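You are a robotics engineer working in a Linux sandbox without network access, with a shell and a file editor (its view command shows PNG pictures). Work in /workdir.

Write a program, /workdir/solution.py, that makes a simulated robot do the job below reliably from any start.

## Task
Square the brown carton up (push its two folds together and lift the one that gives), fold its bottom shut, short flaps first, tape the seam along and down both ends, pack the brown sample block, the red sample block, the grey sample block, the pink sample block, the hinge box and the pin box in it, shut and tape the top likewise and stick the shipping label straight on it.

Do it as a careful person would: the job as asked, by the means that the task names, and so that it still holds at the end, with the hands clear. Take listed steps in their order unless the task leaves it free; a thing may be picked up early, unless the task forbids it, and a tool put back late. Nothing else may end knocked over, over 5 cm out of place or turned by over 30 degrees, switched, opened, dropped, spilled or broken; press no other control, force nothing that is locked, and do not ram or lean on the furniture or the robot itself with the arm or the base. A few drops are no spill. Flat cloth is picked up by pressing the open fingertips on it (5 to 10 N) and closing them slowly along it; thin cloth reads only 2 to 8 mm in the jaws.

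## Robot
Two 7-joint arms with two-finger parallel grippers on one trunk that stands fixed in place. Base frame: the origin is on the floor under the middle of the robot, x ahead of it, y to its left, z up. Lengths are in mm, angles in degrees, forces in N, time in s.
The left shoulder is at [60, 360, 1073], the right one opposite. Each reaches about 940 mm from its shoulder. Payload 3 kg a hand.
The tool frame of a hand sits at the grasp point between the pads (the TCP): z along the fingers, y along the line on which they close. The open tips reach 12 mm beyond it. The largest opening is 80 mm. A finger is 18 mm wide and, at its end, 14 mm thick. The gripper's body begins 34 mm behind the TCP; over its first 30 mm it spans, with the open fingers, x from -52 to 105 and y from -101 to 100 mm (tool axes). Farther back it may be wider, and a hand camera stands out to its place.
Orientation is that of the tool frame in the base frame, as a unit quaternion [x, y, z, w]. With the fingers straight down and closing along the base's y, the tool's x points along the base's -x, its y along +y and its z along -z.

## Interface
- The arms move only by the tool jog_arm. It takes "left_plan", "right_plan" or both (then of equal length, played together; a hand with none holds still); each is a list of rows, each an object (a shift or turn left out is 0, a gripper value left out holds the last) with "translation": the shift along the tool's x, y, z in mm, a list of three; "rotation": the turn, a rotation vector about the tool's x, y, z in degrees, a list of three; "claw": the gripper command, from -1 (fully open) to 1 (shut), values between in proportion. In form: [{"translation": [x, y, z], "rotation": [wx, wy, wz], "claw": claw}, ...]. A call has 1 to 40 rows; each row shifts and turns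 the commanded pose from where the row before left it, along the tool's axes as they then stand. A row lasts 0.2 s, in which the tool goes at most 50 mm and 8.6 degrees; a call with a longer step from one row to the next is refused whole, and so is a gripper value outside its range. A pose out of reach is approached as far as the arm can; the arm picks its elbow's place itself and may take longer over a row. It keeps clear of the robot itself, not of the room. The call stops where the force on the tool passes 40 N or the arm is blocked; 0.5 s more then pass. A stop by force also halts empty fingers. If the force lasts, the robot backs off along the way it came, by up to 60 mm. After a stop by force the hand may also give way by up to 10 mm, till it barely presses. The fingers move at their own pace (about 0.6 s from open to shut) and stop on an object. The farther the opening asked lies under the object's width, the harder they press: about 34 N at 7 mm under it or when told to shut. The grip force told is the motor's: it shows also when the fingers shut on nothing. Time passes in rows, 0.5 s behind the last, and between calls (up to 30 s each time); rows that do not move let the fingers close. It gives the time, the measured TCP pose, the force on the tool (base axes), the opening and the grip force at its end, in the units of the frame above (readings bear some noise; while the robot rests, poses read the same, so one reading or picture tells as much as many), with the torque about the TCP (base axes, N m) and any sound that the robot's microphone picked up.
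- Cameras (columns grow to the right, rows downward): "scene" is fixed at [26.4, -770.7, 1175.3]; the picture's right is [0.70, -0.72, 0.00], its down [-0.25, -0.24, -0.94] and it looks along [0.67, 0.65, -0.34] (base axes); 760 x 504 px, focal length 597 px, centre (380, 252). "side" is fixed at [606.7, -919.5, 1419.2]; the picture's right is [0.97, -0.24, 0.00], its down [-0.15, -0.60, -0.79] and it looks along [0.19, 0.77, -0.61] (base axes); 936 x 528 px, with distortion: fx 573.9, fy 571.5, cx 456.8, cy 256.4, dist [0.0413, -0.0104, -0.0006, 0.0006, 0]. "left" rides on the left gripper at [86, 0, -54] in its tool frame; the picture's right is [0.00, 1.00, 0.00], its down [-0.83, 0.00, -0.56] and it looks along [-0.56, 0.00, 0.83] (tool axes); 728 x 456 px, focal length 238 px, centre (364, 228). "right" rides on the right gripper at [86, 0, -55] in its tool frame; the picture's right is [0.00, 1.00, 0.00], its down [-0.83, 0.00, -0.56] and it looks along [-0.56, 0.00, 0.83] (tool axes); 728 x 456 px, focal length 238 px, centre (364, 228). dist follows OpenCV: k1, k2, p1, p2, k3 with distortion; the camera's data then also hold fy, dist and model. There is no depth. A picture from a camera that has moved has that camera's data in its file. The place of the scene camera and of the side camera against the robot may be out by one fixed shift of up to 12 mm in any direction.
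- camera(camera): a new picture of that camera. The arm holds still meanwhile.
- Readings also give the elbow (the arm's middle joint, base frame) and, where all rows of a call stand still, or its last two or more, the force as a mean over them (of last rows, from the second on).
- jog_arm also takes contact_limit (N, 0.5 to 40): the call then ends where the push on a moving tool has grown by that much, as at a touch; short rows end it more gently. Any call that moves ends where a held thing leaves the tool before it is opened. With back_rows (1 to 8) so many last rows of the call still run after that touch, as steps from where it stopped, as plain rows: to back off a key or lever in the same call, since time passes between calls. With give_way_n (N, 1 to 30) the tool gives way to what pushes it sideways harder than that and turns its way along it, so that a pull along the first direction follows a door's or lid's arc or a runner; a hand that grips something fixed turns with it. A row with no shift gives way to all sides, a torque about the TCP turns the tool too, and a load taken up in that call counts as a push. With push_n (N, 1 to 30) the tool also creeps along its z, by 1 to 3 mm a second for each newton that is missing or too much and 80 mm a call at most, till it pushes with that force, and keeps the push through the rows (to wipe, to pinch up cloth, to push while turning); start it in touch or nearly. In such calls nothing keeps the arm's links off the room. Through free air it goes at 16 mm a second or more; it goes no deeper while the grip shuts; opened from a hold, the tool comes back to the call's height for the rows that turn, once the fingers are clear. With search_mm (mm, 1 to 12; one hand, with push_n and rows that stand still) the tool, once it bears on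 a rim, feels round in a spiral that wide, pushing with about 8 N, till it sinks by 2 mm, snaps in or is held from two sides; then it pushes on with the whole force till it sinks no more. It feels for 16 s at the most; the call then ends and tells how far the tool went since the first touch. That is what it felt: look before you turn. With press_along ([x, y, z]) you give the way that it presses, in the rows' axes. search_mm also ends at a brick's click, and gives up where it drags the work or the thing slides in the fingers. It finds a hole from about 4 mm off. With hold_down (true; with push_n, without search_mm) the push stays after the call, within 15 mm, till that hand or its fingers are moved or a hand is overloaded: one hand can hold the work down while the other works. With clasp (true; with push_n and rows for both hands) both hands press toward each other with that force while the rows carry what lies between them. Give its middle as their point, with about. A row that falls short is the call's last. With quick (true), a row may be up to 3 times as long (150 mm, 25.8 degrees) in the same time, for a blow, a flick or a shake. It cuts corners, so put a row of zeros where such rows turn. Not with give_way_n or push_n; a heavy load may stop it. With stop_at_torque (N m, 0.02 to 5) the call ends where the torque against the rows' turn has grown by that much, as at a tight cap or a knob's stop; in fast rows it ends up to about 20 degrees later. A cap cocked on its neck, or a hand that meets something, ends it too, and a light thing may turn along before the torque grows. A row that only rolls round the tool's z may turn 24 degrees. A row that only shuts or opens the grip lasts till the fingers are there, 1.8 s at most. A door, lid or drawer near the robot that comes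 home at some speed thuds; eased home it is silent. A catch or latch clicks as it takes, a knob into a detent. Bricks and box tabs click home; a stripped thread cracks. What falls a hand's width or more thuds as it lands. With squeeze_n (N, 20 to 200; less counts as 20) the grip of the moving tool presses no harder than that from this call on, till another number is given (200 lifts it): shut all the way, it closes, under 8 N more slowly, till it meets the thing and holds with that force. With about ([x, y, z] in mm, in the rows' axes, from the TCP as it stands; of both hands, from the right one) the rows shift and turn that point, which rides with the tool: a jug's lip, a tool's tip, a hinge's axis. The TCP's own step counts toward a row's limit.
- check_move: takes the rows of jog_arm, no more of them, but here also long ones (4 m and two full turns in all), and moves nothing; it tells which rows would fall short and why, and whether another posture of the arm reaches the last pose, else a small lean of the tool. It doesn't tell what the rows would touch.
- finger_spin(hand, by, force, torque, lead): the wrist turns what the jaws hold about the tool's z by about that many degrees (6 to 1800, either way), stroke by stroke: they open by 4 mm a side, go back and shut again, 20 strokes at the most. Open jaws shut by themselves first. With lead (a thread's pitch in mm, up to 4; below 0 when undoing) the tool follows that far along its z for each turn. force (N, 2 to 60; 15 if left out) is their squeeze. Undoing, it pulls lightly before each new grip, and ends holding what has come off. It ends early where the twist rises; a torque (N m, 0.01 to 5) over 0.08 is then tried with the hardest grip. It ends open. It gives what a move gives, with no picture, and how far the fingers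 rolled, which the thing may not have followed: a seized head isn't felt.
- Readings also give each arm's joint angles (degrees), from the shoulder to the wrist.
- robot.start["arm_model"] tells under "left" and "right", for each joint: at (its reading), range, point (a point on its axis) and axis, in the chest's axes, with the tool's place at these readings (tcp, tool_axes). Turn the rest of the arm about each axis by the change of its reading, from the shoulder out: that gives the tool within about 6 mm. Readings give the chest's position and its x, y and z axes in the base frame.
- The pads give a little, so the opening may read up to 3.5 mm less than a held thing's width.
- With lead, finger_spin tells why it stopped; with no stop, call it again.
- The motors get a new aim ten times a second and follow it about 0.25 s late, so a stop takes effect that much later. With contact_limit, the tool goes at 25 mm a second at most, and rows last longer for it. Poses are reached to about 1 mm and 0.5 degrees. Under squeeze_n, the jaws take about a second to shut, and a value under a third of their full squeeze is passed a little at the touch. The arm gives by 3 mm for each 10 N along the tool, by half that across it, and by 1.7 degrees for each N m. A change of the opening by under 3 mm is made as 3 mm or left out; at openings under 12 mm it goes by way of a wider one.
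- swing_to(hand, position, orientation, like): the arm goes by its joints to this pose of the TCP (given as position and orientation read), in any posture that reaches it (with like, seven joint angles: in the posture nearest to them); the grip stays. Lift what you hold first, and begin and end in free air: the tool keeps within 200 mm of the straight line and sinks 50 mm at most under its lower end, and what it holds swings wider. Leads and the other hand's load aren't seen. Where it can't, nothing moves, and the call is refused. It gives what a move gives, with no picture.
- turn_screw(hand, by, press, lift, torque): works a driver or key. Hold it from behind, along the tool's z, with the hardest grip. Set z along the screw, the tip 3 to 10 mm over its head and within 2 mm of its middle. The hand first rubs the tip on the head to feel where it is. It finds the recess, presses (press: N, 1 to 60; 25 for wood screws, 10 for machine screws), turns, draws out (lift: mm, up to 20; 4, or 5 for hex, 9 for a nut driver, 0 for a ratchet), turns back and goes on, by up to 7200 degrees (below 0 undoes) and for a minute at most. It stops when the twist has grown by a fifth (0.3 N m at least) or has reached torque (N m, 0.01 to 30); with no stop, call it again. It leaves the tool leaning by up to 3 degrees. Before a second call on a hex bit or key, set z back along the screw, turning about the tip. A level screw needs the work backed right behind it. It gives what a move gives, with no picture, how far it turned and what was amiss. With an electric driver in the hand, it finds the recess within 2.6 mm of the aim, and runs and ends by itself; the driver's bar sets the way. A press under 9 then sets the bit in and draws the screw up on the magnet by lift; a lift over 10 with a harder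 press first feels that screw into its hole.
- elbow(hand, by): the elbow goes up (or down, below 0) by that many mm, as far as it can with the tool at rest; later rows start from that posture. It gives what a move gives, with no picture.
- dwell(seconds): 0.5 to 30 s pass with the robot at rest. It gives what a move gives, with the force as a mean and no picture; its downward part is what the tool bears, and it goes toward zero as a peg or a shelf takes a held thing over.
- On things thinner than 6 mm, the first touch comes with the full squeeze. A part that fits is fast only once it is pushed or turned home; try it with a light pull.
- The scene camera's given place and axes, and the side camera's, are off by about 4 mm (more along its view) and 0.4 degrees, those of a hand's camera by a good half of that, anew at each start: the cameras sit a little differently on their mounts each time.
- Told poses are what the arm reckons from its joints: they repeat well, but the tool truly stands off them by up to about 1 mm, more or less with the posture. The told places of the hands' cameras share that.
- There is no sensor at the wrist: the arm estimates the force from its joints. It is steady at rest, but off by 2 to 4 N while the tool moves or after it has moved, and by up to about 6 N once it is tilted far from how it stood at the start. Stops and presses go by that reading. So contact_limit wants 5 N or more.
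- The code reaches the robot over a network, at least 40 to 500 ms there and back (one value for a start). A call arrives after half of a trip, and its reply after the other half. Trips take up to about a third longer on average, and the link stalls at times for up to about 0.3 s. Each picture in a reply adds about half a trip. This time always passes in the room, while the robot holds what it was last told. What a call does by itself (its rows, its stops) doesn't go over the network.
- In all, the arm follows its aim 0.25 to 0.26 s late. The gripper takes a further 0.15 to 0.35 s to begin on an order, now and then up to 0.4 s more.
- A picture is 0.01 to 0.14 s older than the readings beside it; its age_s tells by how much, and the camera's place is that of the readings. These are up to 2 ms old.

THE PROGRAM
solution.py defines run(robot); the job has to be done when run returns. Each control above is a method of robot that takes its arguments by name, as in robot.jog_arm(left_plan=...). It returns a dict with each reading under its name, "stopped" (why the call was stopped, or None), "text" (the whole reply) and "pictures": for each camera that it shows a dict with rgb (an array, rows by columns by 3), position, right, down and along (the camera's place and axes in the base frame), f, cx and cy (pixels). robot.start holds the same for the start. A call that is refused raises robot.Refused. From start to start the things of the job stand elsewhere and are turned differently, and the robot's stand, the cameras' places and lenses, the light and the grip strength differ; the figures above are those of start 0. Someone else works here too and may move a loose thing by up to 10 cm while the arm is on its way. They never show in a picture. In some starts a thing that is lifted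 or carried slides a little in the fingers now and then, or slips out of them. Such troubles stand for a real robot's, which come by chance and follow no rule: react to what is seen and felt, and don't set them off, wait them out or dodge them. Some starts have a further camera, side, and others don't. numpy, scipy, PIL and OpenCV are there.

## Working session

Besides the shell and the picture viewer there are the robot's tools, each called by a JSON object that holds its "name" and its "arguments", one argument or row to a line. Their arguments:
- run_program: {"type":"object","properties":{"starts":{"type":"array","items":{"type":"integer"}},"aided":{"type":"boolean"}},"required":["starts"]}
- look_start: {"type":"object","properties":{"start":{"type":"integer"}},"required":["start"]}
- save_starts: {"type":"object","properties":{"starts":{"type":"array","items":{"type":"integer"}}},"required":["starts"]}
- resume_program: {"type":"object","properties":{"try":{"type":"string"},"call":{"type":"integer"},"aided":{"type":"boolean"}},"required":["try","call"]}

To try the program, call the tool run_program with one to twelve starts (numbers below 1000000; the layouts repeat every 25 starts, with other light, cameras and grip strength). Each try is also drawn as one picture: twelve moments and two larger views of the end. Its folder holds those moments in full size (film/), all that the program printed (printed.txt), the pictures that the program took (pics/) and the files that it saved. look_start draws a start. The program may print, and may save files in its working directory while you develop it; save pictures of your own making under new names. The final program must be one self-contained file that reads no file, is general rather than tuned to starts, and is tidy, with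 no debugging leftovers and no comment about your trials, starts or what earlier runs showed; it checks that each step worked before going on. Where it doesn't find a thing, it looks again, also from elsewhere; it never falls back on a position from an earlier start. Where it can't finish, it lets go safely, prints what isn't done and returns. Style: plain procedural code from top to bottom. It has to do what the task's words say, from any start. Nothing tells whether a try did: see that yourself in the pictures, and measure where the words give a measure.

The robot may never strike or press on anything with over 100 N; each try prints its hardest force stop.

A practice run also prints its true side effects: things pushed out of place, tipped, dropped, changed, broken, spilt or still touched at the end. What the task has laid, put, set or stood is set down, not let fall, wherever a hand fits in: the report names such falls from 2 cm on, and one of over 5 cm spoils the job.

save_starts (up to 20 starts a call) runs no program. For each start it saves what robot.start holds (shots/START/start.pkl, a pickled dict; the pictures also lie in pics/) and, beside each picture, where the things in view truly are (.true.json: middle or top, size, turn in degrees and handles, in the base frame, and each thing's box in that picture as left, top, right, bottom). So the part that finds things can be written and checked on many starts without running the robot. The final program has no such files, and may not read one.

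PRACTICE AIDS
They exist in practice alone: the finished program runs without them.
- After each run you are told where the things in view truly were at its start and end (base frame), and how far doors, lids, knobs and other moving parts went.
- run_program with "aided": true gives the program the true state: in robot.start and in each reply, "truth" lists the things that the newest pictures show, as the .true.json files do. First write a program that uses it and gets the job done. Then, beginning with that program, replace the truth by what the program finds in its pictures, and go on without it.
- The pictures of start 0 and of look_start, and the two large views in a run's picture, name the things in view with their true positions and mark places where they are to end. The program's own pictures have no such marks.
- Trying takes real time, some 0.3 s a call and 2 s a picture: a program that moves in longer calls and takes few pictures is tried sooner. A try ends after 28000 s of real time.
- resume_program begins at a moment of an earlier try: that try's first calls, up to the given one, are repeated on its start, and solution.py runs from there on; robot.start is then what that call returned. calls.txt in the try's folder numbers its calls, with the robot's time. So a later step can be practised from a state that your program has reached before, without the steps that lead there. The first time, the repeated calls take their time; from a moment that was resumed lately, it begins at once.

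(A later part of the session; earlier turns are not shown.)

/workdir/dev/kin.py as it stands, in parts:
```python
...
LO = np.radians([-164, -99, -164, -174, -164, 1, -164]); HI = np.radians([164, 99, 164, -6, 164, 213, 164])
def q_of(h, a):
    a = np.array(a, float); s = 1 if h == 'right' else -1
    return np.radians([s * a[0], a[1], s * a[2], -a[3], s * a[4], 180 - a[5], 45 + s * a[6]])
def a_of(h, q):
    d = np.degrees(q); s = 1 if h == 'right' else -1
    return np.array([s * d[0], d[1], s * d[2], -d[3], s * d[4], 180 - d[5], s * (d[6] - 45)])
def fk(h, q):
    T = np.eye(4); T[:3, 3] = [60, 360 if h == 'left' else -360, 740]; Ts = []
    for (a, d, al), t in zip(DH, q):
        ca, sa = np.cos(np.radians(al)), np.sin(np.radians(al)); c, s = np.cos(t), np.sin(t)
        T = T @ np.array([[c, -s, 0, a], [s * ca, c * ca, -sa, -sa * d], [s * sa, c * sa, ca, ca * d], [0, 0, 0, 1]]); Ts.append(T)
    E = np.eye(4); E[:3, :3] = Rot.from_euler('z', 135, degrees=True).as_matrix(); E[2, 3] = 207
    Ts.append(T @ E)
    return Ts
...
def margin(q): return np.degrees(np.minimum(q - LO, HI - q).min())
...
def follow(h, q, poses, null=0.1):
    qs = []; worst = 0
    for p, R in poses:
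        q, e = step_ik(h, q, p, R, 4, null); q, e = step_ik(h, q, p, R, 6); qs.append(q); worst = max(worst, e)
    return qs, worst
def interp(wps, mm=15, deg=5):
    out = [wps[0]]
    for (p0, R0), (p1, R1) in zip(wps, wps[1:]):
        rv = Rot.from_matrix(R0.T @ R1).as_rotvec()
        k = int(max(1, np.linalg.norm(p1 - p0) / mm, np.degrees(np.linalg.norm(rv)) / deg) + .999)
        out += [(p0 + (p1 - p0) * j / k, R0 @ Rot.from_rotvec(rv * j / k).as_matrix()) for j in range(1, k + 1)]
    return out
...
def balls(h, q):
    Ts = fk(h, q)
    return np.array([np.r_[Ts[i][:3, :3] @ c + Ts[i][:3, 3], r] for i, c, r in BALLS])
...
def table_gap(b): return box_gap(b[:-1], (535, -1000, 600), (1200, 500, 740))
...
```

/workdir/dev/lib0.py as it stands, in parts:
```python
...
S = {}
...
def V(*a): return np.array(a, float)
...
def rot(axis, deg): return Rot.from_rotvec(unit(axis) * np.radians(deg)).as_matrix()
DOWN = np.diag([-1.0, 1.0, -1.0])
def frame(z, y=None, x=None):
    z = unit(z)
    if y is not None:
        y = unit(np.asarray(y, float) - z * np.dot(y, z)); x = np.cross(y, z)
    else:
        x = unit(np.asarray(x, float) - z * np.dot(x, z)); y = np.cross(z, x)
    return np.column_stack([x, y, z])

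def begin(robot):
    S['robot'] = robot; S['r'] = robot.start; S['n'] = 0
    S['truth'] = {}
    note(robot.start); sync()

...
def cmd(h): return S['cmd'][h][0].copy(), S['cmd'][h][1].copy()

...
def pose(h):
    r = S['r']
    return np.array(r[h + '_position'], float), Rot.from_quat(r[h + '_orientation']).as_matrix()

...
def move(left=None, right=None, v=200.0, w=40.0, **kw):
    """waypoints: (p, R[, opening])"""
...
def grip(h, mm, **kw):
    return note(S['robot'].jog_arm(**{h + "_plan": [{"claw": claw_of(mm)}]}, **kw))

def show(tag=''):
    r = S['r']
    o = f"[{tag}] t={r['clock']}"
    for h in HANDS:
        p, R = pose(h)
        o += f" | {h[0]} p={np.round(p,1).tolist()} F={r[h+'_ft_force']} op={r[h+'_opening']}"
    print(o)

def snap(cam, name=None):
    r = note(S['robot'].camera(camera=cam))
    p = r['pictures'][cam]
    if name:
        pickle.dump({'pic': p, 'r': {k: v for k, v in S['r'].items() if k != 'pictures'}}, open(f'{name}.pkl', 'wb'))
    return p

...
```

View /workdir/runs/014_start2/film.png

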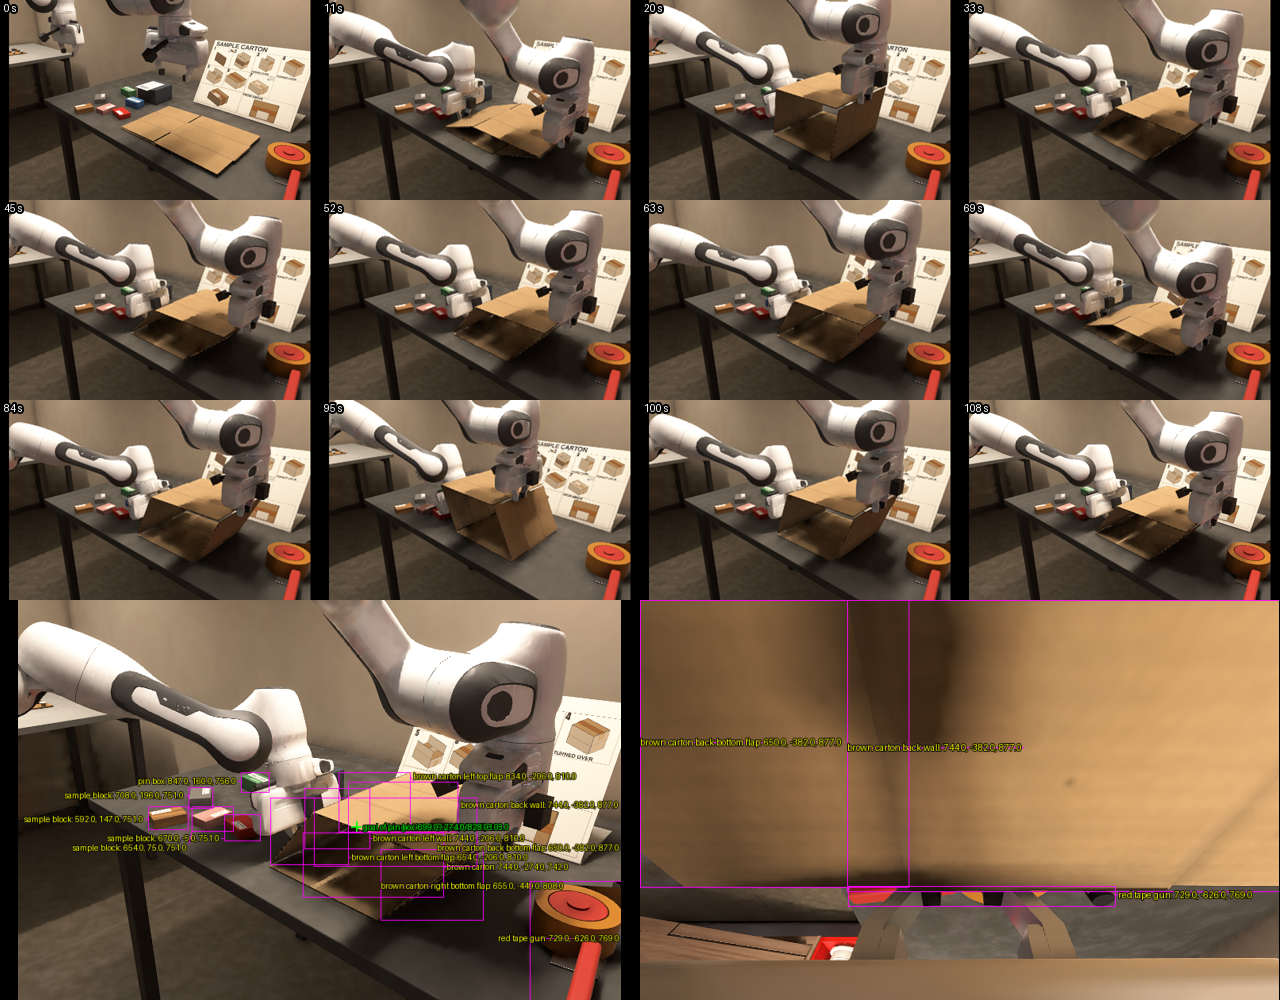

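```bash
cd /workdir && cat dev/mk.sh dev/mont.py && cat > dev/e4.py <<'E'

def tape(tag=''):
    for t in S['last'].get('truth') or []:
        if 'tape' in t['name']: print('   ', tag, {k: v for k, v in t.items() if k != 'box'})

def run(robot):
    begin(robot)
    R = rot(Z, 10) @ DOWN
    u = rot(Z, 10) @ X
    g = V(640, -659, 769) + 45 * u
    RL = frame(-Z, x=Y)
    move(right=[(g + 150 * Z, R, 50), (g, R, 50)], left=[(V(660, -110, 950), RL, 20), (V(660, -110, 775), RL, 20)])
    grip('right', 0)
    move(right=(g + 100 * Z, R), v=100)
    move(left=(V(660, -110, 757), RL), v=50); show('hold')
    Rh = frame(X, x=Z)
    move(right=[(V(620, -500, 1050), R), (V(735, -500, 1050), Rh), (V(735, -500, 975), Rh)], v=150, w=25); show('over')
    print(S['r']['right_joint angles'])
    snap('left'); tape()
    for z in (960, 955, 950, 947):
        move(right=(V(735, -500, z), Rh), v=30); show(z)
    snap('left'); tape()
    for y in (-490, -470, -440, -400):
        move(right=(V(735, y, 947), Rh), v=40); show(y)
    snap('left'); tape()
    for z in (960, 980, 1010):
        move(right=(V(735, -400, z), Rh), v=40); show(z)
    snap('left'); snap('side'); tape()
    move(right=(V(735, -350, 1010), Rh), v=40); show(z)
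    snap('left'); snap('side'); tape()
E
sh dev/mk.sh lib0.py e4.py; head -3 solution.py
```

```text
#!/bin/bash
cd /workdir/dev; cat "$@" > /workdir/solution.py; python3 -m py_compile /workdir/solution.py && echo built
import sys, cv2, numpy as np
# usage: mont.py out cols scale file[:x0,y0,x1,y1] ...
out, cols, sc = sys.argv[1], int(sys.argv[2]), float(sys.argv[3])
ims = []
for a in sys.argv[4:]:
    f, *c = a.split(':')
    im = cv2.imread(f)
    if c:
        x0, y0, x1, y1 = map(int, c[0].split(',')); im = im[y0:y1, x0:x1]
    im = cv2.resize(im, None, fx=sc, fy=sc, interpolation=cv2.INTER_CUBIC if sc > 1 else cv2.INTER_AREA)
    cv2.putText(im, f.split('/')[-1][:-4], (4, 14), 0, 0.5, (0, 255, 255), 1)
    ims.append(im)
H = max(i.shape[0] for i in ims); W = max(i.shape[1] for i in ims)
ims = [cv2.copyMakeBorder(i, 0, H - i.shape[0], 0, W - i.shape[1], 0) for i in ims]
while len(ims) % cols: ims.append(np.zeros_like(ims[0]))
cv2.imwrite(out, np.vstack([np.hstack(ims[i:i + cols]) for i in range(0, len(ims), cols)]))
built
import json, pickle, time
import numpy as np
import cv2
```

{"name": "run_program", "arguments": {
  "starts": [2],
  "aided": true
}}

```text
start 2: the program ran to its end; ended at 34 s after 25 calls; force stops 0; side effects: sp carton left bottom is still touched; sp gun is still touched; picture: runs/015_start2/film.png
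truly, at the start (base frame, mm): brown carton middle [735.0, -205.0, 742.0], turned -90.0 degrees; sample block middle [592.0, 147.0, 751.0], turned 164.0 degrees; brown carton inside top [690.0, -205.0, 828.0], turned -90.0 degrees; sample block middle [670.0, -5.0, 751.0], turned -103.0 degrees; sample block middle [708.0, 196.0, 751.0], turned 53.0 degrees; sample block middle [654.0, 75.0, 751.0], turned 2.0 degrees; hinge box middle [773.0, 30.0, 756.0], turned -86.0 degrees; pin box middle [847.0, 160.0, 756.0], turned 83.0 degrees; shipping label middle [865.0, 25.0, 815.0], turned -90.0 degrees; brown carton back bottom flap middle [641.0, -375.0, 752.0], turned to 0.0 degrees (shut 90.0, open 0.0); brown carton right bottom flap middle [645.0, -410.0, 745.0], turned to -0.0 degrees (shut 90.0, open 0.0); brown carton back wall middle [735.0, -375.0, 752.0], turned to 178.0 degrees (shut 90.0, open 0.0); brown carton front bottom flap middle [641.0, -205.0, 742.0], turned to 0.0 degrees (shut 90.0, open 0.0); brown carton left bottom flap middle [645.0, -170.0, 749.0], turned to 0.0 degrees (shut 90.0, open 0.0); brown carton right wall middle [735.0, -410.0, 745.0], turned to 2.0 degrees (shut 90.0, open 0.0); brown carton left wall middle [735.0, -170.0, 749.0], turned to 2.0 degrees (shut 90.0, open 0.0)
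truly, at the end (base frame, mm): brown carton middle [736.0, -206.0, 742.0], turned -90.0 degrees; sample block middle [592.0, 147.0, 751.0], turned 164.0 degrees; brown carton inside top [691.0, -206.0, 828.0], turned -90.0 degrees; sample block middle [670.0, -5.0, 751.0], turned -103.0 degrees; sample block middle [708.0, 196.0, 751.0], turned 53.0 degrees; sample block middle [654.0, 75.0, 751.0], turned 2.0 degrees; hinge box middle [773.0, 30.0, 756.0], turned -86.0 degrees; pin box middle [847.0, 160.0, 756.0], turned 83.0 degrees; shipping label middle [865.0, 25.0, 815.0], turned -90.0 degrees; brown carton left bottom flap middle [646.0, -171.0, 748.0], turned to 0.3 degrees (shut 90.0, open 0.0); red tape gun middle [763.0, -378.0, 1083.0], turned 85.0 degrees; brown carton left wall middle [736.0, -171.0, 749.0], turned to 2.0 degrees (shut 90.0, open 0.0); brown carton front bottom flap middle [642.0, -206.0, 742.0], turned to -0.0 degrees (shut 90.0, open 0.0); brown carton left top flap middle [826.0, -171.0, 749.0], turned to 0.0 degrees (shut 90.0, open 0.0); brown carton front top flap middle [830.0, -207.0, 742.0], turned to -0.0 degrees (shut 90.0, open 0.0); brown carton back bottom flap middle [642.0, -376.0, 752.0], turned to 0.0 degrees (shut 90.0, open 0.0)
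truly, parts that move: brown carton back bottom flap turns from 90 (shut) to 0 (open) degrees: 0 at the start, 0 to 0 on the way, 0 at the end; brown carton right bottom flap turns from 90 (shut) to 0 (open) degrees: -0 at the start, -0 to -0 on the way, -0 at the end; brown carton back wall turns from 90 (shut) to 0 (open) degrees: 178 at the start, 178 to 178 on the way, 178 at the end; brown carton front bottom flap turns from 90 (shut) to 0 (open) degrees: 0 at the start, 0 to 0 on the way, -0 at the end; brown carton left bottom flap turns from 90 (shut) to 0 (open) degrees: 0 at the start, 0 to 0.3 on the way, 0.3 at the end; brown carton right wall turns from 90 (shut) to 0 (open) degrees: 2 at the start, 2 to 2 on the way, 2 at the end; brown carton left wall turns from 90 (shut) to 0 (open) degrees: 2 at the start, 2 to 2 on the way, 2 at the end; brown carton left top flap turns from 90 (shut) to 0 (open) degrees: 0 at the start, 0 to 0 on the way, 0 at the end
 -163.6, 40.6, 6.5]
     {'name': 'red tape gun', 'centre': [709.0, -495.0, 999.0], 'size': [307.0, 125.0, 58.0], 'yaw': 85.0, 'tilt': 84, 'foot_top_z': [832.0, 1167.0], 'handles': [[712.0, -513.0, 1092.0]]}
[960] t=19.1 | l p=[661.1, -111.0, 760.4] F=[-1.6, 2.3, 8.2] op=19.5 | r p=[716.1, -493.6, 1036.4] F=[-1.9, 0.9, -3.8] op=21.9
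[955] t=19.9 | l p=[661.1, -111.1, 760.4] F=[-1.5, 2.8, 8.2] op=19.5 | r p=[715.9, -491.8, 1032.4] F=[-1.1, 0.9, -4.0] op=21.9
[950] t=20.8 | l p=[661.1, -111.1, 760.4] F=[-1.5, 2.4, 8.4] op=19.5 | r p=[715.9, -490.2, 1027.0] F=[-1.3, 0.8, -5.3] op=21.9
[947] t=21.6 | l p=[661.2, -111.1, 760.4] F=[-1.3, 2.1, 8.0] op=19.5 | r p=[715.9, -488.5, 1024.1] F=[-0.7, 1.5, -2.7] op=21.9
     {'name': 'red tape gun', 'centre': [710.0, -485.0, 973.0], 'size': [307.0, 125.0, 58.0], 'yaw': 85.0, 'tilt': 84, 'foot_top_z': [805.0, 1140.0], 'handles': [[713.0, -503.0, 1066.0]]}
[-490] t=22.8 | l p=[661.2, -111.1, 760.4] F=[-0.9, 1.6, 7.8] op=19.5 | r p=[720.3, -480.5, 1028.4] F=[-2.1, -0.4, -4.5] op=21.9
[-470] t=24.0 | l p=[661.2, -111.2, 760.4] F=[-1.2, 1.7, 7.8] op=19.5 | r p=[727.8, -462.4, 1034.8] F=[-1.2, -0.5, -3.5] op=21.9
[-440] t=25.4 | l p=[661.2, -111.2, 760.4] F=[-0.9, 1.6, 7.5] op=19.5 | r p=[738.1, -436.9, 1045.0] F=[-2.2, -0.6, -3.5] op=21.9
[-400] t=27.0 | l p=[661.2, -111.2, 760.4] F=[-1.0, 1.5, 7.6] op=19.5 | r p=[752.9, -402.4, 1058.8] F=[-2.3, -0.5, -3.8] op=21.9
     {'name': 'red tape gun', 'centre': [747.0, -399.0, 1007.0], 'size': [307.0, 125.0, 58.0], 'yaw': 85.0, 'tilt': 84, 'foot_top_z': [839.0, 1174.0], 'handles': [[750.0, -417.0, 1100.0]]}
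[960] t=28.2 | l p=[661.2, -111.2, 760.4] F=[-1.0, 1.8, 7.8] op=19.5 | r p=[752.9, -407.1, 1071.4] F=[-1.1, -1.2, -5.1] op=21.9
[980] t=29.4 | l p=[661.3, -111.5, 760.3] F=[-0.7, 1.5, 7.4] op=19.5 | r p=[751.3, -414.2, 1089.6] F=[-1.8, -0.2, -4.5] op=21.9
[1010] t=30.9 | l p=[661.3, -111.5, 760.3] F=[-0.9, 1.6, 7.6] op=19.5 | r p=[750.2, -424.7, 1117.9] F=[-2.1, 0.5, -2.7] op=21.9
     {'name': 'red tape gun', 'centre': [745.0, -421.0, 1066.0], 'size': [307.0, 125.0, 58.0], 'yaw': 85.0, 'tilt': 84, 'foot_top_z': [898.0, 1234.0], 'handles': [[748.0, -439.0, 1159.0]]}
[1010] t=33.2 | l p=[661.3, -111.5, 760.3] F=[-0.9, 1.4, 7.5] op=19.5 | r p=[768.4, -381.3, 1134.4] F=[-1.9, -0.6, -3.6] op=21.9
     {'name': 'red tape gun', 'centre': [763.0, -378.0, 1083.0], 'size': [307.0, 125.0, 58.0], 'yaw': 85.0, 'tilt': 84, 'foot_top_z': [915.0, 1250.0], 'handles': [[766.0, -396.0, 1176.0]]}
```

```bash
cd /workdir && sed -n 5,8p runs/015_start2/trace.txt | cut -d'|' -f2; cd dev; cat > t2.py <<'E'
from lib0 import *
from kin import *
R = rot(Z, 10) @ DOWN
Rh = frame(Y, x=Z)
q=q_of('right',[10.3,-13.9,8.9,145.6,2.8,48.0,16.9])
for wps in ([(V(470,-217,998),DOWN),(V(684,-651,869),R),(V(700,-500,1050),rot(Z,-60)@DOWN),(V(820,-400,1050),Rh),(V(820,-400,947),Rh),(V(650,-400,947),Rh)],
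  [(V(470,-217,998),DOWN),(V(684,-651,869),R),(V(700,-500,1050),R),(V(820,-400,1050),Rh),(V(820,-400,947),Rh),(V(650,-400,947),Rh)]):
    P=interp(wps); qs,e=follow('right',q,P); print(e,min(map(margin,qs)),[np.round(a_of('right',k)).astype(int).tolist() for k in qs[::20]+qs[-1:]], min(table_gap(balls('right',k)) for k in qs))
E
python t2.py
```

```text
 [683.7, -650.9, 868.8] F[0.3, -0.3, -4.2] T[-0.05, 0.26, -0.13] o21.9 q[-20, 38, -6, 94, 5, 49, -38] 
 [714.8, -499.7, 1050.6] F[-1.7, -0.7, -3.3] T[-0.17, 0.25, -0.07] o21.9 q[-16, 11, 6, 124, -164, 40, 8] 
 [714.8, -499.3, 1050.7] F[-1.3, -0.8, -3.1] T[-0.19, 0.24, -0.06] o21.9 q[-21, 11, 11, 124, -164, 41, 6] 
 [716.1, -493.6, 1036.4] F[-1.9, 0.9, -3.8] T[-0.25, 0.17, 0.02] o21.9 q[-21, 12, 11, 124, -163, 43, 6] 
12.537396099682883 3.946469792447861 [[10, -14, 9, 146, 3, 48, 17], [-5, 12, -7, 127, 2, 41, -19], [-9, 30, -13, 97, 8, 54, -9], [-16, 48, -6, 55, 46, 102, 52], [-57, 87, 72, 68, 12, 81, 74], [-76, 73, 67, 101, 22, 73, 63]] 150.00000085053546
348.4855246045715 0.0 [[10, -14, 9, 146, 3, 48, 17], [-5, 12, -7, 127, 2, 41, -19], [-13, 30, -8, 97, 5, 53, -33], [-22, 64, 21, 25, 9, 120, 16], [-36, 94, 82, 30, 4, 96, 83], [-6, 99, 76, 6, 13, 143, 82]] 149.1170842784095
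```

```bash
cd /workdir/dev && cat >> kin.py <<'E'

def _rz(t):
    c, s, o = np.cos(t), np.sin(t), np.zeros_like(t)
    return np.stack([np.stack([c, -s, o], -1), np.stack([s, c, o], -1), np.stack([o, o, o + 1], -1)], -2)
RX90 = np.array([[1., 0, 0], [0, 0, -1], [0, 1, 0]])
def postures(h, p, R, step=2.0):
    """all joint sets (n x 7) that reach the pose, sampled along the last joint"""
    q7 = np.radians(np.arange(-164, 164.1, step))
    sh = np.array([60, 360 if h == 'left' else -360, 1073.])
    R6 = R @ _rz(np.array(-np.radians(135))) @ _rz(-q7) @ RX90.T
    s = sh - (p - 207 * R[:, 2] - 88 * R6[:, :, 0])
    s6 = np.einsum('nji,nj->ni', R6, s)
    L1, L2 = np.hypot(316, 82.5), np.hypot(384, 82.5)
    with np.errstate(invalid='ignore'):
        q4 = np.arccos((L1 ** 2 + L2 ** 2 - (s ** 2).sum(1)) / (2 * L1 * L2)) + np.arctan2(316, 82.5) + np.arctan2(384, 82.5) - 2 * np.pi
        sx = -82.5 * np.cos(q4) - 316 * np.sin(q4) + 82.5; sz = 82.5 * np.sin(q4) - 316 * np.cos(q4) - 384
        d = np.arccos(sz / np.hypot(s6[:, 0], s6[:, 1]))
    out = []
    for sg in (1, -1):
        q6 = (np.arctan2(s6[:, 0], s6[:, 1]) + sg * d) % (2 * np.pi)
        R5 = R6 @ _rz(-q6) @ RX90.T
        s5 = np.einsum('nji,nj->ni', R5, s)
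        q5 = np.arctan2(-s5[:, 1] / sx, s5[:, 0] / sx)
        R3 = R5 @ _rz(-q5) @ RX90 @ _rz(-q4) @ RX90.T
        for k in (1, -1):
            out.append(np.column_stack([np.arctan2(k * R3[:, 1, 2], k * R3[:, 0, 2]), k * np.arccos(np.clip(R3[:, 2, 2], -1, 1)), np.arctan2(k * R3[:, 2, 1], -k * R3[:, 2, 0]), q4, q5, q6, q7]))
    q = np.vstack(out)
    return q[((q > LO) & (q < HI)).all(1)]
def margins(q): return np.degrees(np.minimum(q - LO, HI - q).min(-1))
def best(h, p, R, k=2, tab=10):
    q = postures(h, p, R); q = q[np.argsort(-margins(q))]; out = []
    for a in q:
        if all(np.abs(a - b).max() > 1.5 for b in out) and table_gap(balls(h, a)) > tab: out.append(a)
        if len(out) == k: break
    return ' ; '.join(f"m{margin(a):.0f} {np.round(a_of(h, a)).astype(int).tolist()}" for a in out)
E
cat > t2.py <<'E'
from lib0 import *
from kin import *
p,R=V(650,-300,900),rot(Y,25)@frame(X,x=Y)
q=postures('right',p,R); print(len(q), max(np.abs(fk('right',a)[-1][:3,3]-p).max() for a in q))
for pitch in (0,25,45):
  for cam in (Y,-Y):
    for y in (-250,-350,-450,-550):
        print(pitch,cam[1],y,best('right',V(620,y,885),rot(Y,pitch)@frame(X,x=cam)))
E
python t2.py
```

```text
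64 4.547473508864641e-13
0 1.0 -250 m21 [98, 78, -67, 136, -143, 44, -37] ; m21 [-82, -78, 113, 136, -143, 44, -37]
0 1.0 -350 m14 [90, 84, -66, 141, -150, 55, -25] ; m14 [-90, -84, 114, 141, -150, 55, -25]
0 1.0 -450 m19 [-97, 78, 67, 138, 145, 46, -145] ; m19 [83, -78, -113, 138, 145, 46, -145]
0 1.0 -550 m29 [-100, 70, 66, 131, 135, 40, -127] ; m29 [80, -70, -114, 131, 135, 40, -127]
0 -1.0 -250 m12 [69, 36, -46, 141, -152, 68, 107] ; m12 [-111, -36, 134, 141, -152, 68, 107]
0 -1.0 -350 m13 [-88, 85, 65, 142, 151, 57, 23] ; m13 [92, -85, -115, 142, 151, 57, 23]
0 -1.0 -450 m19 [-97, 78, 67, 138, 145, 46, 35] ; m19 [83, -78, -113, 138, 145, 46, 35]
0 -1.0 -550 m29 [-100, 70, 66, 131, 135, 40, 53] ; m29 [80, -70, -114, 131, 135, 40, 53]
25 1.0 -250 m5 [-44, 28, 54, 138, -159, 46, -123] ; m5 [136, -28, -126, 138, -159, 46, -123]
25 1.0 -350 
25 1.0 -450 m2 [55, 34, -61, 139, 162, 47, -51] ; m2 [-125, -34, 119, 139, 162, 47, -51]
25 1.0 -550 m17 [-2, 20, -20, 133, 147, 42, -67] ; m15 [-149, -30, 128, 135, 148, 51, -53]
25 -1.0 -250 m5 [-44, 28, 54, 138, -159, 46, 57] ; m5 [136, -28, -126, 138, -159, 46, 57]
25 -1.0 -350 
25 -1.0 -450 m2 [40, 24, -48, 138, 162, 43, 117] ; m2 [-140, -24, 132, 138, 162, 43, 117]
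25 -1.0 -550 m16 [-40, 20, 17, 131, 148, 36, 101] ; m15 [126, -23, -148, 130, 149, 33, 95]
45 1.0 -250 m34 [-60, 42, 68, 133, -130, 36, -163] ; m34 [120, -42, -112, 133, -130, 36, -163]
45 1.0 -350 m30 [84, 61, -75, 136, 134, 38, 7] ; m30 [-96, -61, 105, 136, 134, 38, 7]
45 1.0 -450 m33 [65, 46, -70, 134, 131, 37, -13] ; m33 [-115, -46, 110, 134, 131, 37, -13]
45 1.0 -550 m42 [29, 27, -46, 128, 122, 28, -31] ; m37 [-127, -53, 107, 132, 127, 50, -13]
45 -1.0 -250 m34 [-60, 42, 68, 133, -130, 36, 17] ; m34 [120, -42, -112, 133, -130, 36, 17]
45 -1.0 -350 m30 [-81, 59, 74, 136, -134, 38, -3] ; m30 [99, -59, -106, 136, -134, 38, -3]
45 -1.0 -450 m33 [-93, 65, 73, 133, -131, 32, -19] ; m33 [87, -65, -107, 133, -131, 32, -19]
45 -1.0 -550 m39 [86, -58, -115, 125, -125, 16, -27] ; m39 [-94, 58, 65, 125, -125, 16, -27]
```

```bash
cd /workdir/dev && cat > t2.py <<'E'
from lib0 import *
from kin import *
R = rot(Z, 10) @ DOWN
Rh = frame(rot(Z,60)@X, x=Z)
q=q_of('right',[10.3,-13.9,8.9,145.6,2.8,48.0,16.9])
print(best('right',V(780,-440,947),Rh)); print(best('right',V(660,-370,947),Rh))
for wps in ([(V(470,-217,998),DOWN),(V(684,-651,869),R),(V(650,-500,1050),rot(Z,-60)@DOWN),(V(780,-440,1050),Rh),(V(780,-440,947),Rh),(V(660,-370,947),Rh)],
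  [(V(470,-217,998),DOWN),(V(684,-651,869),R),(V(650,-500,1050),R),(V(780,-440,1050),Rh),(V(780,-440,947),Rh),(V(660,-370,947),Rh)]):
    P=interp(wps); qs,e=follow('right',q,P); print(e,min(map(margin,qs)),[np.round(a_of('right',k)).astype(int).tolist() for k in qs[::20]+qs[-1:]], min(table_gap(balls('right',k)) for k in qs))
E
python t2.py; ls ../runs/*/pics | head -40
```

```text
m51 [-5, 48, -22, 91, 108, 95, 45] ; m36 [119, -63, -126, 92, 58, 55, 49]
m52 [-6, 29, -15, 122, 103, 91, 31] ; m46 [104, -52, -118, 122, 70, 50, 33]
1.4430556133223509e-05 28.446874223692017 [[10, -14, 9, 146, 3, 48, 17], [-5, 12, -7, 127, 2, 41, -19], [-9, 27, -13, 102, 8, 52, -9], [-10, 26, -13, 91, 50, 80, 44], [-21, 42, -1, 97, 97, 85, 40], [-20, 28, 0, 121, 99, 85, 30]] 150.0000000000009
1.4430556133223509e-05 28.446874223692017 [[10, -14, 9, 146, 3, 48, 17], [-5, 12, -7, 127, 2, 41, -19], [-14, 27, -8, 102, 5, 52, -34], [-15, 32, -6, 76, 30, 95, -1], [-26, 36, 5, 93, 93, 82, 51], [-26, 28, 7, 121, 97, 82, 30]] 150.0000000000016
../runs/003_start2/pics:
000_left.json
000_left.png
000_right.json
000_right.png
000_scene.json
000_scene.png
000_side.json
000_side.png

../runs/004_start2/pics:
000_left.json
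000_left.png
000_right.json
000_right.png
000_scene.json
000_scene.png
000_side.json
000_side.png
002_right.json
002_right.png
003_left.json
003_left.png
006_right.json
006_right.png
007_left.json
007_left.png
009_right.json
009_right.png
010_scene.json
010_scene.png
011_side.json
011_side.png

../runs/005_start2/pics:
000_left.json
000_left.png
000_right.json
000_right.png
000_scene.json
```

```bash
cd /workdir && cat > dev/e4.py <<'E'

def tape(tag=''):
    for t in S['last'].get('truth') or []:
        if 'tape' in t['name']: print('   ', tag, {k: v for k, v in t.items() if k not in ('box', 'size', 'handles', 'foot_top_z')})
def sh(tag, h='right'):
    print(tag, np.round(pose(h)[0] - cmd(h)[0], 1), S['r'][h + '_ft_force'], S['r'][h + '_ft_torque'], S['r'][h + '_opening'], S['r'].get('sound') or '')

def run(robot):
    begin(robot)
    R = rot(Z, 10) @ DOWN
    u = rot(Z, 10) @ X
    g = V(640, -659, 769) + 45 * u
    RL = frame(-Z, x=Y)
    move(right=[(g + 150 * Z, R, 50), (g, R, 50)], left=[(V(660, -140, 950), RL, 20), (V(660, -140, 775), RL, 20)])
    grip('right', 0)
    move(right=(g + 100 * Z, R), v=100)
    move(left=(V(660, -140, 755), RL), v=50); show('hold')
    Rh = frame(rot(Z, 60) @ X, x=Z); d = -Rh[:, 1]; p = V(820, -465, 0)
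    move(right=[(V(650, -500, 1050), rot(Z, -60) @ DOWN), (p + 1050 * Z, Rh), (p + 975 * Z, Rh)], v=150, w=25); sh('over')
    snap('left'); tape()
    for z in (960, 955, 950, 947):
        move(right=(p + z * Z, Rh), v=30); sh(z)
    snap('left'); tape()
    for s in (10, 30, 60, 100):
        move(right=(p + s * d + 947 * Z, Rh), v=40); sh(s)
    snap('left'); snap('scene'); tape()
    for z in (960, 980, 1010):
        move(right=(p + s * d + z * Z, Rh), v=40); sh(z)
    snap('left'); snap('scene'); tape()
    move(right=(p + 150 * d + z * Z, Rh), v=40); sh(z)
    snap('left'); snap('scene'); snap('right'); tape()
    print(S['last']['text'][:600])
E
sh dev/mk.sh lib0.py e4.py
```

```text
built
```

{"name": "run_program", "arguments": {
  "starts": [2],
  "aided": true
}}

```text
start 2: the program ran to its end; ended at 33 s after 26 calls; force stops 0; side effects: sp carton left bottom is still touched; picture: runs/016_start2/film.png
truly, at the start (base frame, mm): brown carton middle [735.0, -205.0, 742.0], turned -90.0 degrees; sample block middle [592.0, 147.0, 751.0], turned 164.0 degrees; brown carton inside top [690.0, -205.0, 828.0], turned -90.0 degrees; sample block middle [670.0, -5.0, 751.0], turned -103.0 degrees; sample block middle [708.0, 196.0, 751.0], turned 53.0 degrees; sample block middle [654.0, 75.0, 751.0], turned 2.0 degrees; hinge box middle [773.0, 30.0, 756.0], turned -86.0 degrees; pin box middle [847.0, 160.0, 756.0], turned 83.0 degrees; shipping label middle [865.0, 25.0, 815.0], turned -90.0 degrees; brown carton back bottom flap middle [641.0, -375.0, 752.0], turned to 0.0 degrees (shut 90.0, open 0.0); brown carton right bottom flap middle [645.0, -410.0, 745.0], turned to -0.0 degrees (shut 90.0, open 0.0); brown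 carton back wall middle [735.0, -375.0, 752.0], turned to 178.0 degrees (shut 90.0, open 0.0); brown carton front bottom flap middle [641.0, -205.0, 742.0], turned to 0.0 degrees (shut 90.0, open 0.0); brown carton left bottom flap middle [645.0, -170.0, 749.0], turned to 0.0 degrees (shut 90.0, open 0.0); brown carton right wall middle [735.0, -410.0, 745.0], turned to 2.0 degrees (shut 90.0, open 0.0); brown carton left wall middle [735.0, -170.0, 749.0], turned to 2.0 degrees (shut 90.0, open 0.0)
truly, at the end (base frame, mm): brown carton middle [736.0, -206.0, 742.0], turned -90.0 degrees; sample block middle [592.0, 147.0, 751.0], turned 164.0 degrees; brown carton inside top [691.0, -206.0, 828.0], turned -90.0 degrees; sample block middle [670.0, -5.0, 751.0], turned -103.0 degrees; sample block middle [708.0, 196.0, 751.0], turned 53.0 degrees; sample block middle [654.0, 75.0, 751.0], turned 2.0 degrees; hinge box middle [773.0, 30.0, 756.0], turned -86.0 degrees; pin box middle [847.0, 160.0, 756.0], turned 83.0 degrees; shipping label middle [865.0, 25.0, 815.0], turned -90.0 degrees; brown carton left bottom flap middle [646.0, -171.0, 748.0], turned to 0.3 degrees (shut 90.0, open 0.0); brown carton front bottom flap middle [642.0, -206.0, 742.0], turned to -0.0 degrees (shut 90.0, open 0.0); brown carton left wall middle [736.0, -171.0, 749.0], turned to 2.0 degrees (shut 90.0, open 0.0); brown carton left top flap middle [826.0, -171.0, 749.0], turned to 0.0 degrees (shut 90.0, open 0.0); brown carton front top flap middle [830.0, -206.0, 742.0], turned to -0.0 degrees (shut 90.0, open 0.0); brown carton back bottom flap middle [642.0, -376.0, 752.0], turned to 0.0 degrees (shut 90.0, open 0.0); brown carton back wall middle [736.0, -376.0, 752.0],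 turned to 178.0 degrees (shut 90.0, open 0.0)
truly, parts that move: brown carton back bottom flap turns from 90 (shut) to 0 (open) degrees: 0 at the start, 0 to 0 on the way, 0 at the end; brown carton right bottom flap turns from 90 (shut) to 0 (open) degrees: -0 at the start, -0 to -0 on the way, -0 at the end; brown carton back wall turns from 90 (shut) to 0 (open) degrees: 178 at the start, 178 to 178 on the way, 178 at the end; brown carton front bottom flap turns from 90 (shut) to 0 (open) degrees: 0 at the start, 0 to 0 on the way, -0 at the end; brown carton left bottom flap turns from 90 (shut) to 0 (open) degrees: 0 at the start, 0 to 0.3 on the way, 0.3 at the end; brown carton right wall turns from 90 (shut) to 0 (open) degrees: 2 at the start, 2 to 2 on the way, 2 at the end; brown carton left wall turns from 90 (shut) to 0 (open) degrees: 2 at the start, 2 to 2 on the way, 2 at the end; brown carton left top flap turns from 90 (shut) to 0 (open) degrees: 0 at the start, 0 to 0 on the way, 0 at the end
  STOPPED stopped in row 5 (right hand): the held thing left the tool; the commanded pose is now the meas
[hold] t=8.7 | l p=[660.5, -140.5, 761.4] F=[-2.4, 2.1, 10.8] op=19.5 | r p=[683.4, -650.7, 861.4] F=[0.8, -0.6, -1.0] op=0.0
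over [-0.2 -0.2  0.1] [-2.2, 0.9, -2.5] [0.2, 0.23, -0.63] 0.0 
960 [-0.6 -0.1  0.6] [-1.8, 0.7, -1.7] [0.11, 0.22, -0.45] 0.0 
955 [-0.8  0.   0.5] [-2.5, 1.6, -2.1] [0.12, 0.24, -0.65] 0.0 
950 [-1.   0.2  0.4] [-1.9, 0.5, -2.3] [0.22, 0.25, -0.47] 0.0 
947 [-1.   0.2  0. ] [-1.4, 1.2, -1.7] [0.12, 0.21, -0.43] 0.0 
10 [-0.2  0.   0.2] [-1.9, 0.8, -2.2] [0.26, 0.23, -0.52] 0.0 
30 [-0.6  0.6  0.4] [-3.4, 1.1, -1.1] [0.07, 0.19, -0.79] 0.0 
60 [-0.7  0.1  0.6] [-2.3, -1.0, -2.6] [0.26, 0.18, -0.57] 0.0 
100 [-0.7 -0.2  0.2] [-2.2, 1.2, -1.5] [0.14, 0.2, -0.57] 0.0 
960 [-1.3 -0.1  0.6] [-1.6, 0.8, -2.1] [0.11, 0.17, -0.68] 0.0 
980 [-0.6 -0.1  0.4] [-2.6, 1.5, -1.3] [0.12, 0.19, -0.77] 0.0 
1010 [-1.1 -0.2  0.2] [-1.8, 0.5, -0.9] [0.08, 0.13, -0.75] 0.0 
1010 [-0.7 -0.1 -0.1] [-2.5, 1.1, -0.9] [0.19, 0.22, -0.62] 0.0 
taken
```

View /workdir/runs/016_start2/film.png

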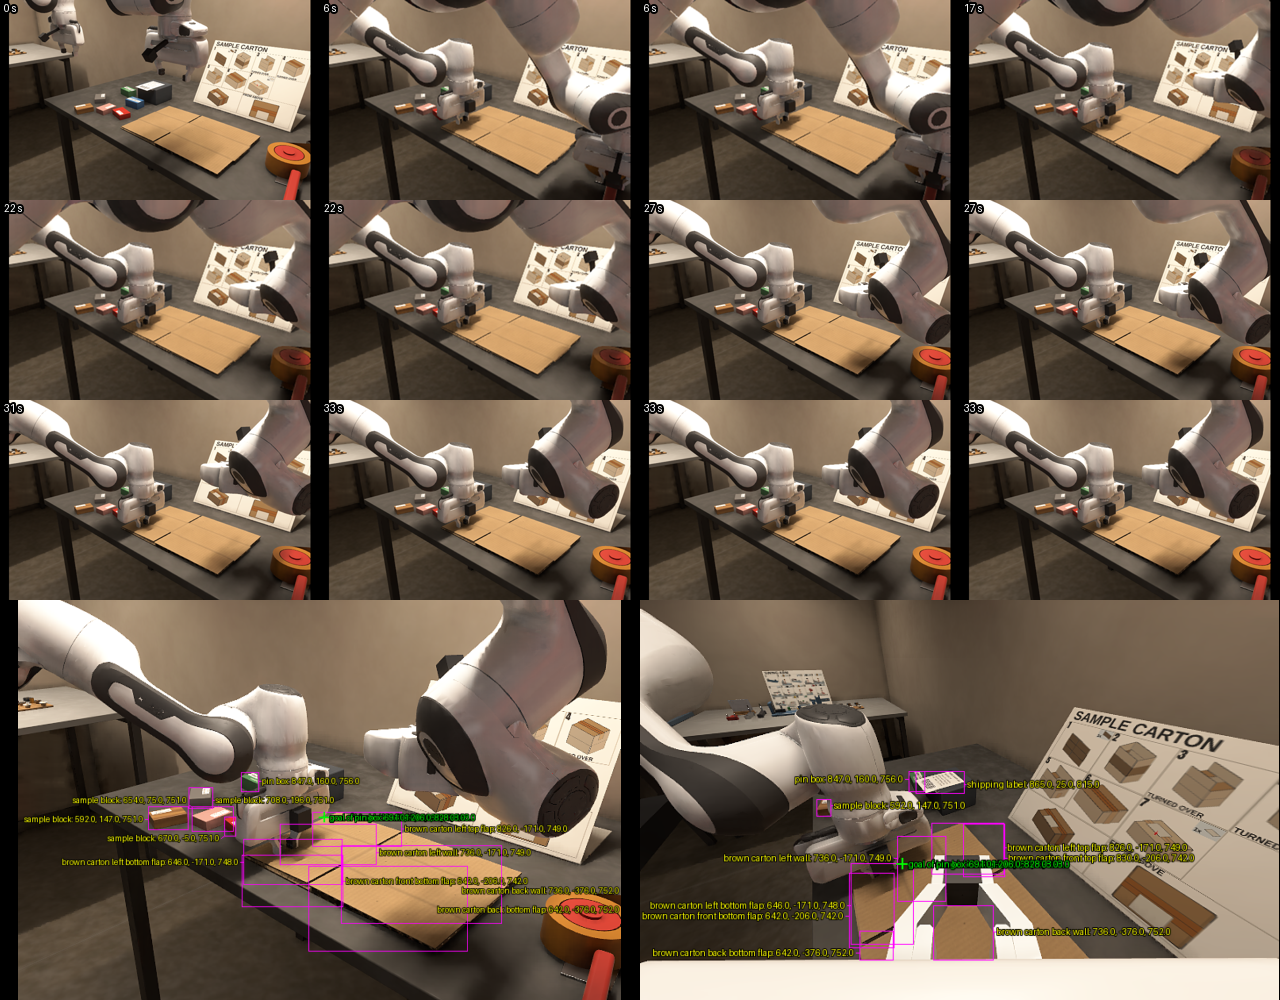

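```bash
cd /workdir && head -5 runs/016_start2/trace.txt | cut -d'|' -f2; head -5 runs/015_start2/trace.txt | cut -d'|' -f2; head -5 runs/016_start2/calls.txt; head -5 runs/015_start2/calls.txt
```

```text
 [627.2, -310.7, 985.2] F[0.0, 0.0, 0.0] T[0.0, 0.0, 0.0] o80.1 q[5, 9, 0, 120, 0, 51, 5] 
 [683.8, -651.2, 768.6] F[0.3, -0.9, -0.2] T[0.19, -0.06, -0.03] o50.1 q[-20, 49, -6, 92, 7, 40, -39] 
 [683.8, -651.2, 768.9] F[0.4, -1.1, 1.2] T[0.11, 0.22, -0.08] o21.9 q[-20, 49, -6, 91, 7, 40, -39] 
 [683.6, -650.7, 861.1] F[0.6, -0.6, -0.7] T[0.09, 0.08, -0.19] o0.0 q[-19, 39, -6, 94, 6, 47, -38] stopped in row 5 (right hand): the held thing left the tool; the commanded pose is now the measured one
 [683.4, -650.7, 861.4] F[0.8, -0.6, -1.0] T[0.08, 0.01, -0.19] o0.0 q[-19, 39, -6, 94, 6, 47, -38] 
 [627.2, -310.7, 985.2] F[0.0, 0.0, 0.0] T[0.0, 0.0, 0.0] o80.1 q[5, 9, 0, 120, 0, 51, 5] 
 [684.3, -651.0, 768.6] F[-0.4, -0.7, -0.6] T[0.14, -0.13, -0.04] o50.1 q[-20, 49, -6, 91, 6, 40, -39] 
 [684.2, -650.8, 768.8] F[-1.0, -0.9, 2.2] T[0.31, -0.39, -0.12] o21.9 q[-20, 49, -6, 91, 7, 40, -39] 
 [683.6, -650.7, 868.9] F[-0.1, 0.2, -4.7] T[-0.05, 0.23, -0.2] o21.9 q[-19, 38, -7, 94, 5, 49, -38] 
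 [683.7, -650.9, 868.8] F[0.3, -0.3, -4.2] T[-0.05, 0.26, -0.13] o21.9 q[-20, 38, -6, 94, 5, 49, -38] 
1 4.2 s jog_arm
2 6.2 s jog_arm
3 7.7 s jog_arm
4 8.7 s jog_arm
5 17.1 s jog_arm
1 4.2 s jog_arm
2 5.6 s jog_arm
3 7.3 s jog_arm
4 8.3 s jog_arm
5 16.9 s jog_arm
```

```bash
cd /workdir && for r in runs/00*; do echo $r $(ls $r/pics/*.png | xargs -n1 basename | tr '\n' ' ' | sed 's/.png//g' | cut -c1-200); done; ls tmp
```

```text
runs/003_start2 000_left 000_right 000_scene 000_side
runs/004_start2 000_left 000_right 000_scene 000_side 002_right 003_left 006_right 007_left 009_right 010_scene 011_side
runs/005_start2 000_left 000_right 000_scene 000_side 005_right 009_right 012_right 014_left 016_left 019_left
runs/006_start2 000_left 000_right 000_scene 000_side 014_side 016_side 019_side 021_side 023_side 025_side 028_side 030_side 032_side 034_side 037_side 039_side 042_side
runs/007_start2 000_left 000_right 000_scene 000_side 005_side 007_right 009_right 012_right 014_right 016_right 017_scene 019_side 022_side
runs/008_start2 000_left 000_right 000_scene 000_side 005_right 007_right 009_right 011_right 014_right 016_right 018_right 020_right 022_right 025_right 027_right
runs/009_start2 000_left 000_right 000_scene 000_side 005_right 007_right 009_right 012_right 014_right 017_right 019_right 020_scene 022_right 024_right 027_right 029_right 031_right 034_right
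a.png
b.png
```

```bash
cd /workdir && python dev/mont.py tmp/a.png 2 1 runs/005_start2/pics/005_right.png runs/005_start2/pics/014_left.png runs/005_start2/pics/016_left.png runs/005_start2/pics/019_left.png runs/004_start2/pics/002_right.png runs/004_start2/pics/006_right.png
```

```text
(no output)
```

View /workdir/tmp/a.png

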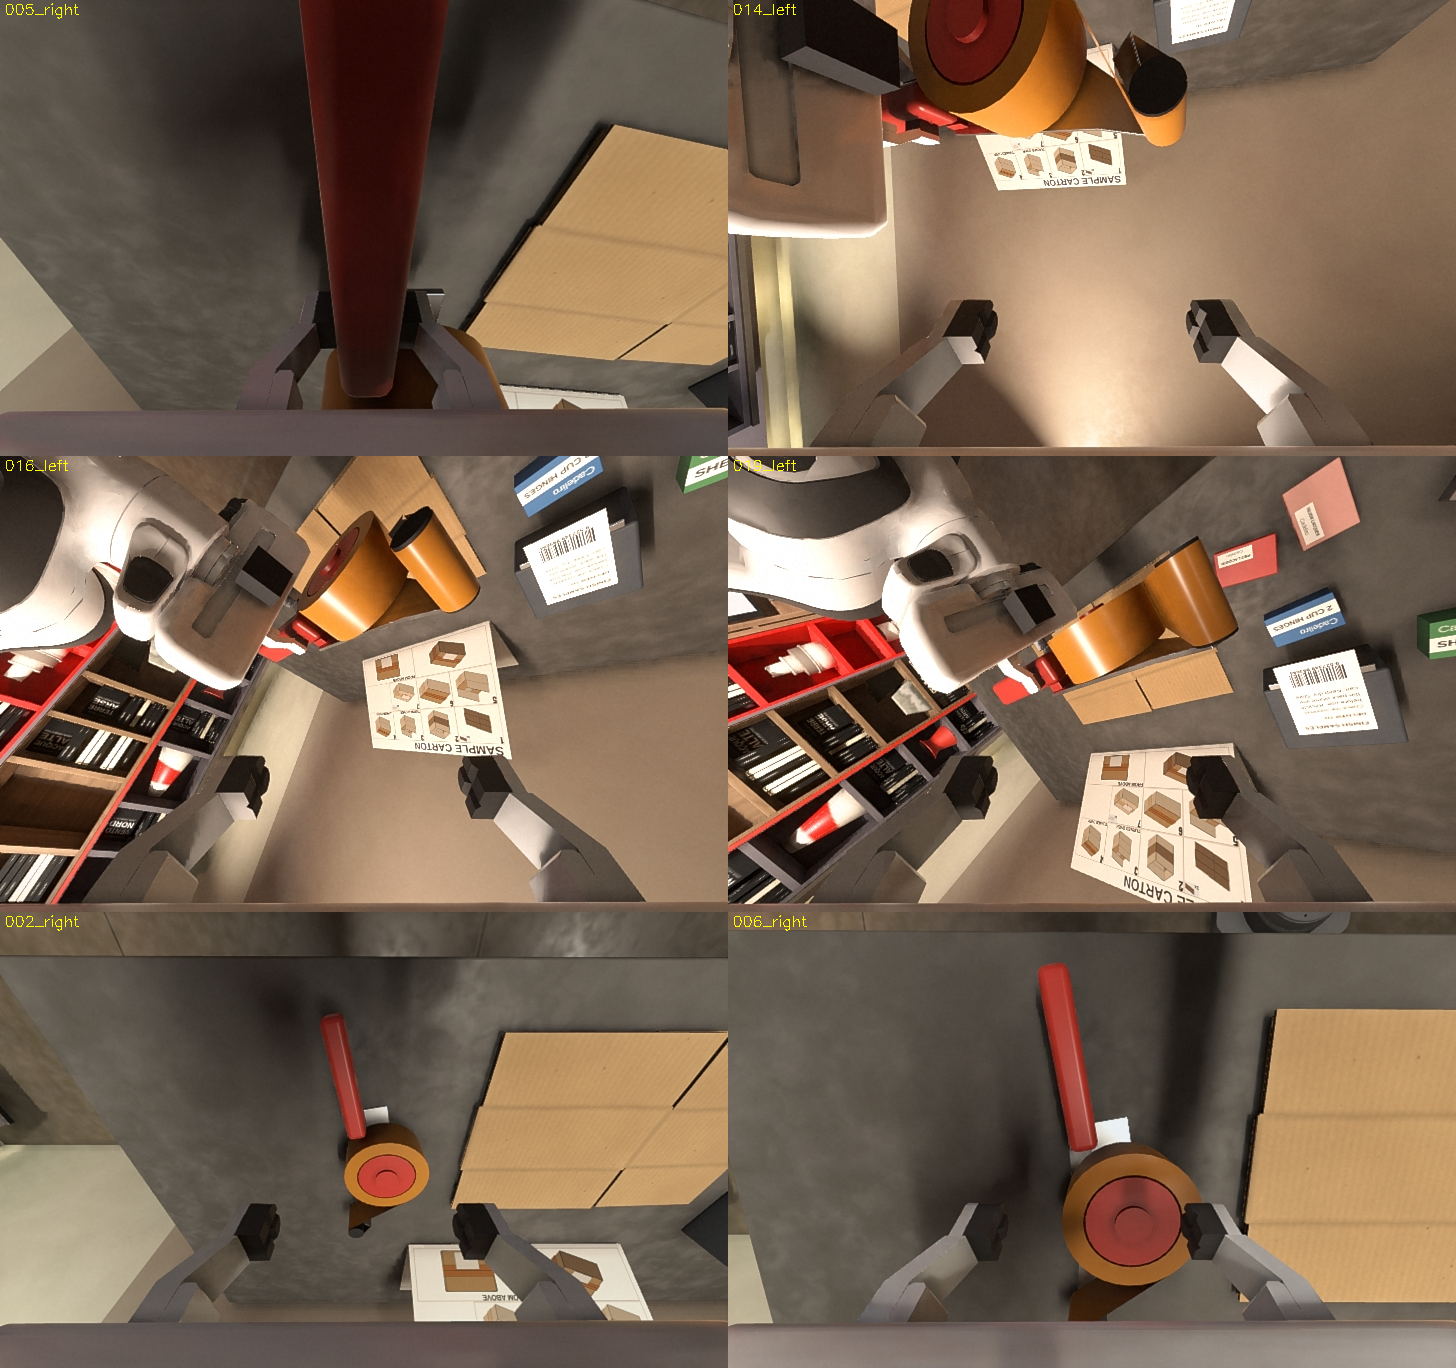

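```bash
cd /workdir && python - <<'E'
s=open('dev/e4.py').read()
s=s.replace("""    grip('right', 0)
    move(right=(g + 100 * Z, R), v=100)
""","""    for k in range(3):
        grip('right', 0); sh('grip')
        move(right=(g + 25 * Z, R), v=40); sh('lift')
        if S['r']['right_opening'] > 15: break
        move(right=[(g + 25 * Z, R, 50), (g + 25 * Z, R, 50), (g, R, 50)], v=40)
    move(right=(g + 100 * Z, R), v=100)
""").replace("769) + 45 * u","767) + 48 * u").replace("(960, 955, 950, 947)","(957, 952, 947, 944)").replace("947 * Z, Rh), v=40","944 * Z, Rh), v=40")
open('dev/e4.py','w').write(s)
E
sh dev/mk.sh lib0.py e4.py
```

```text
built
```

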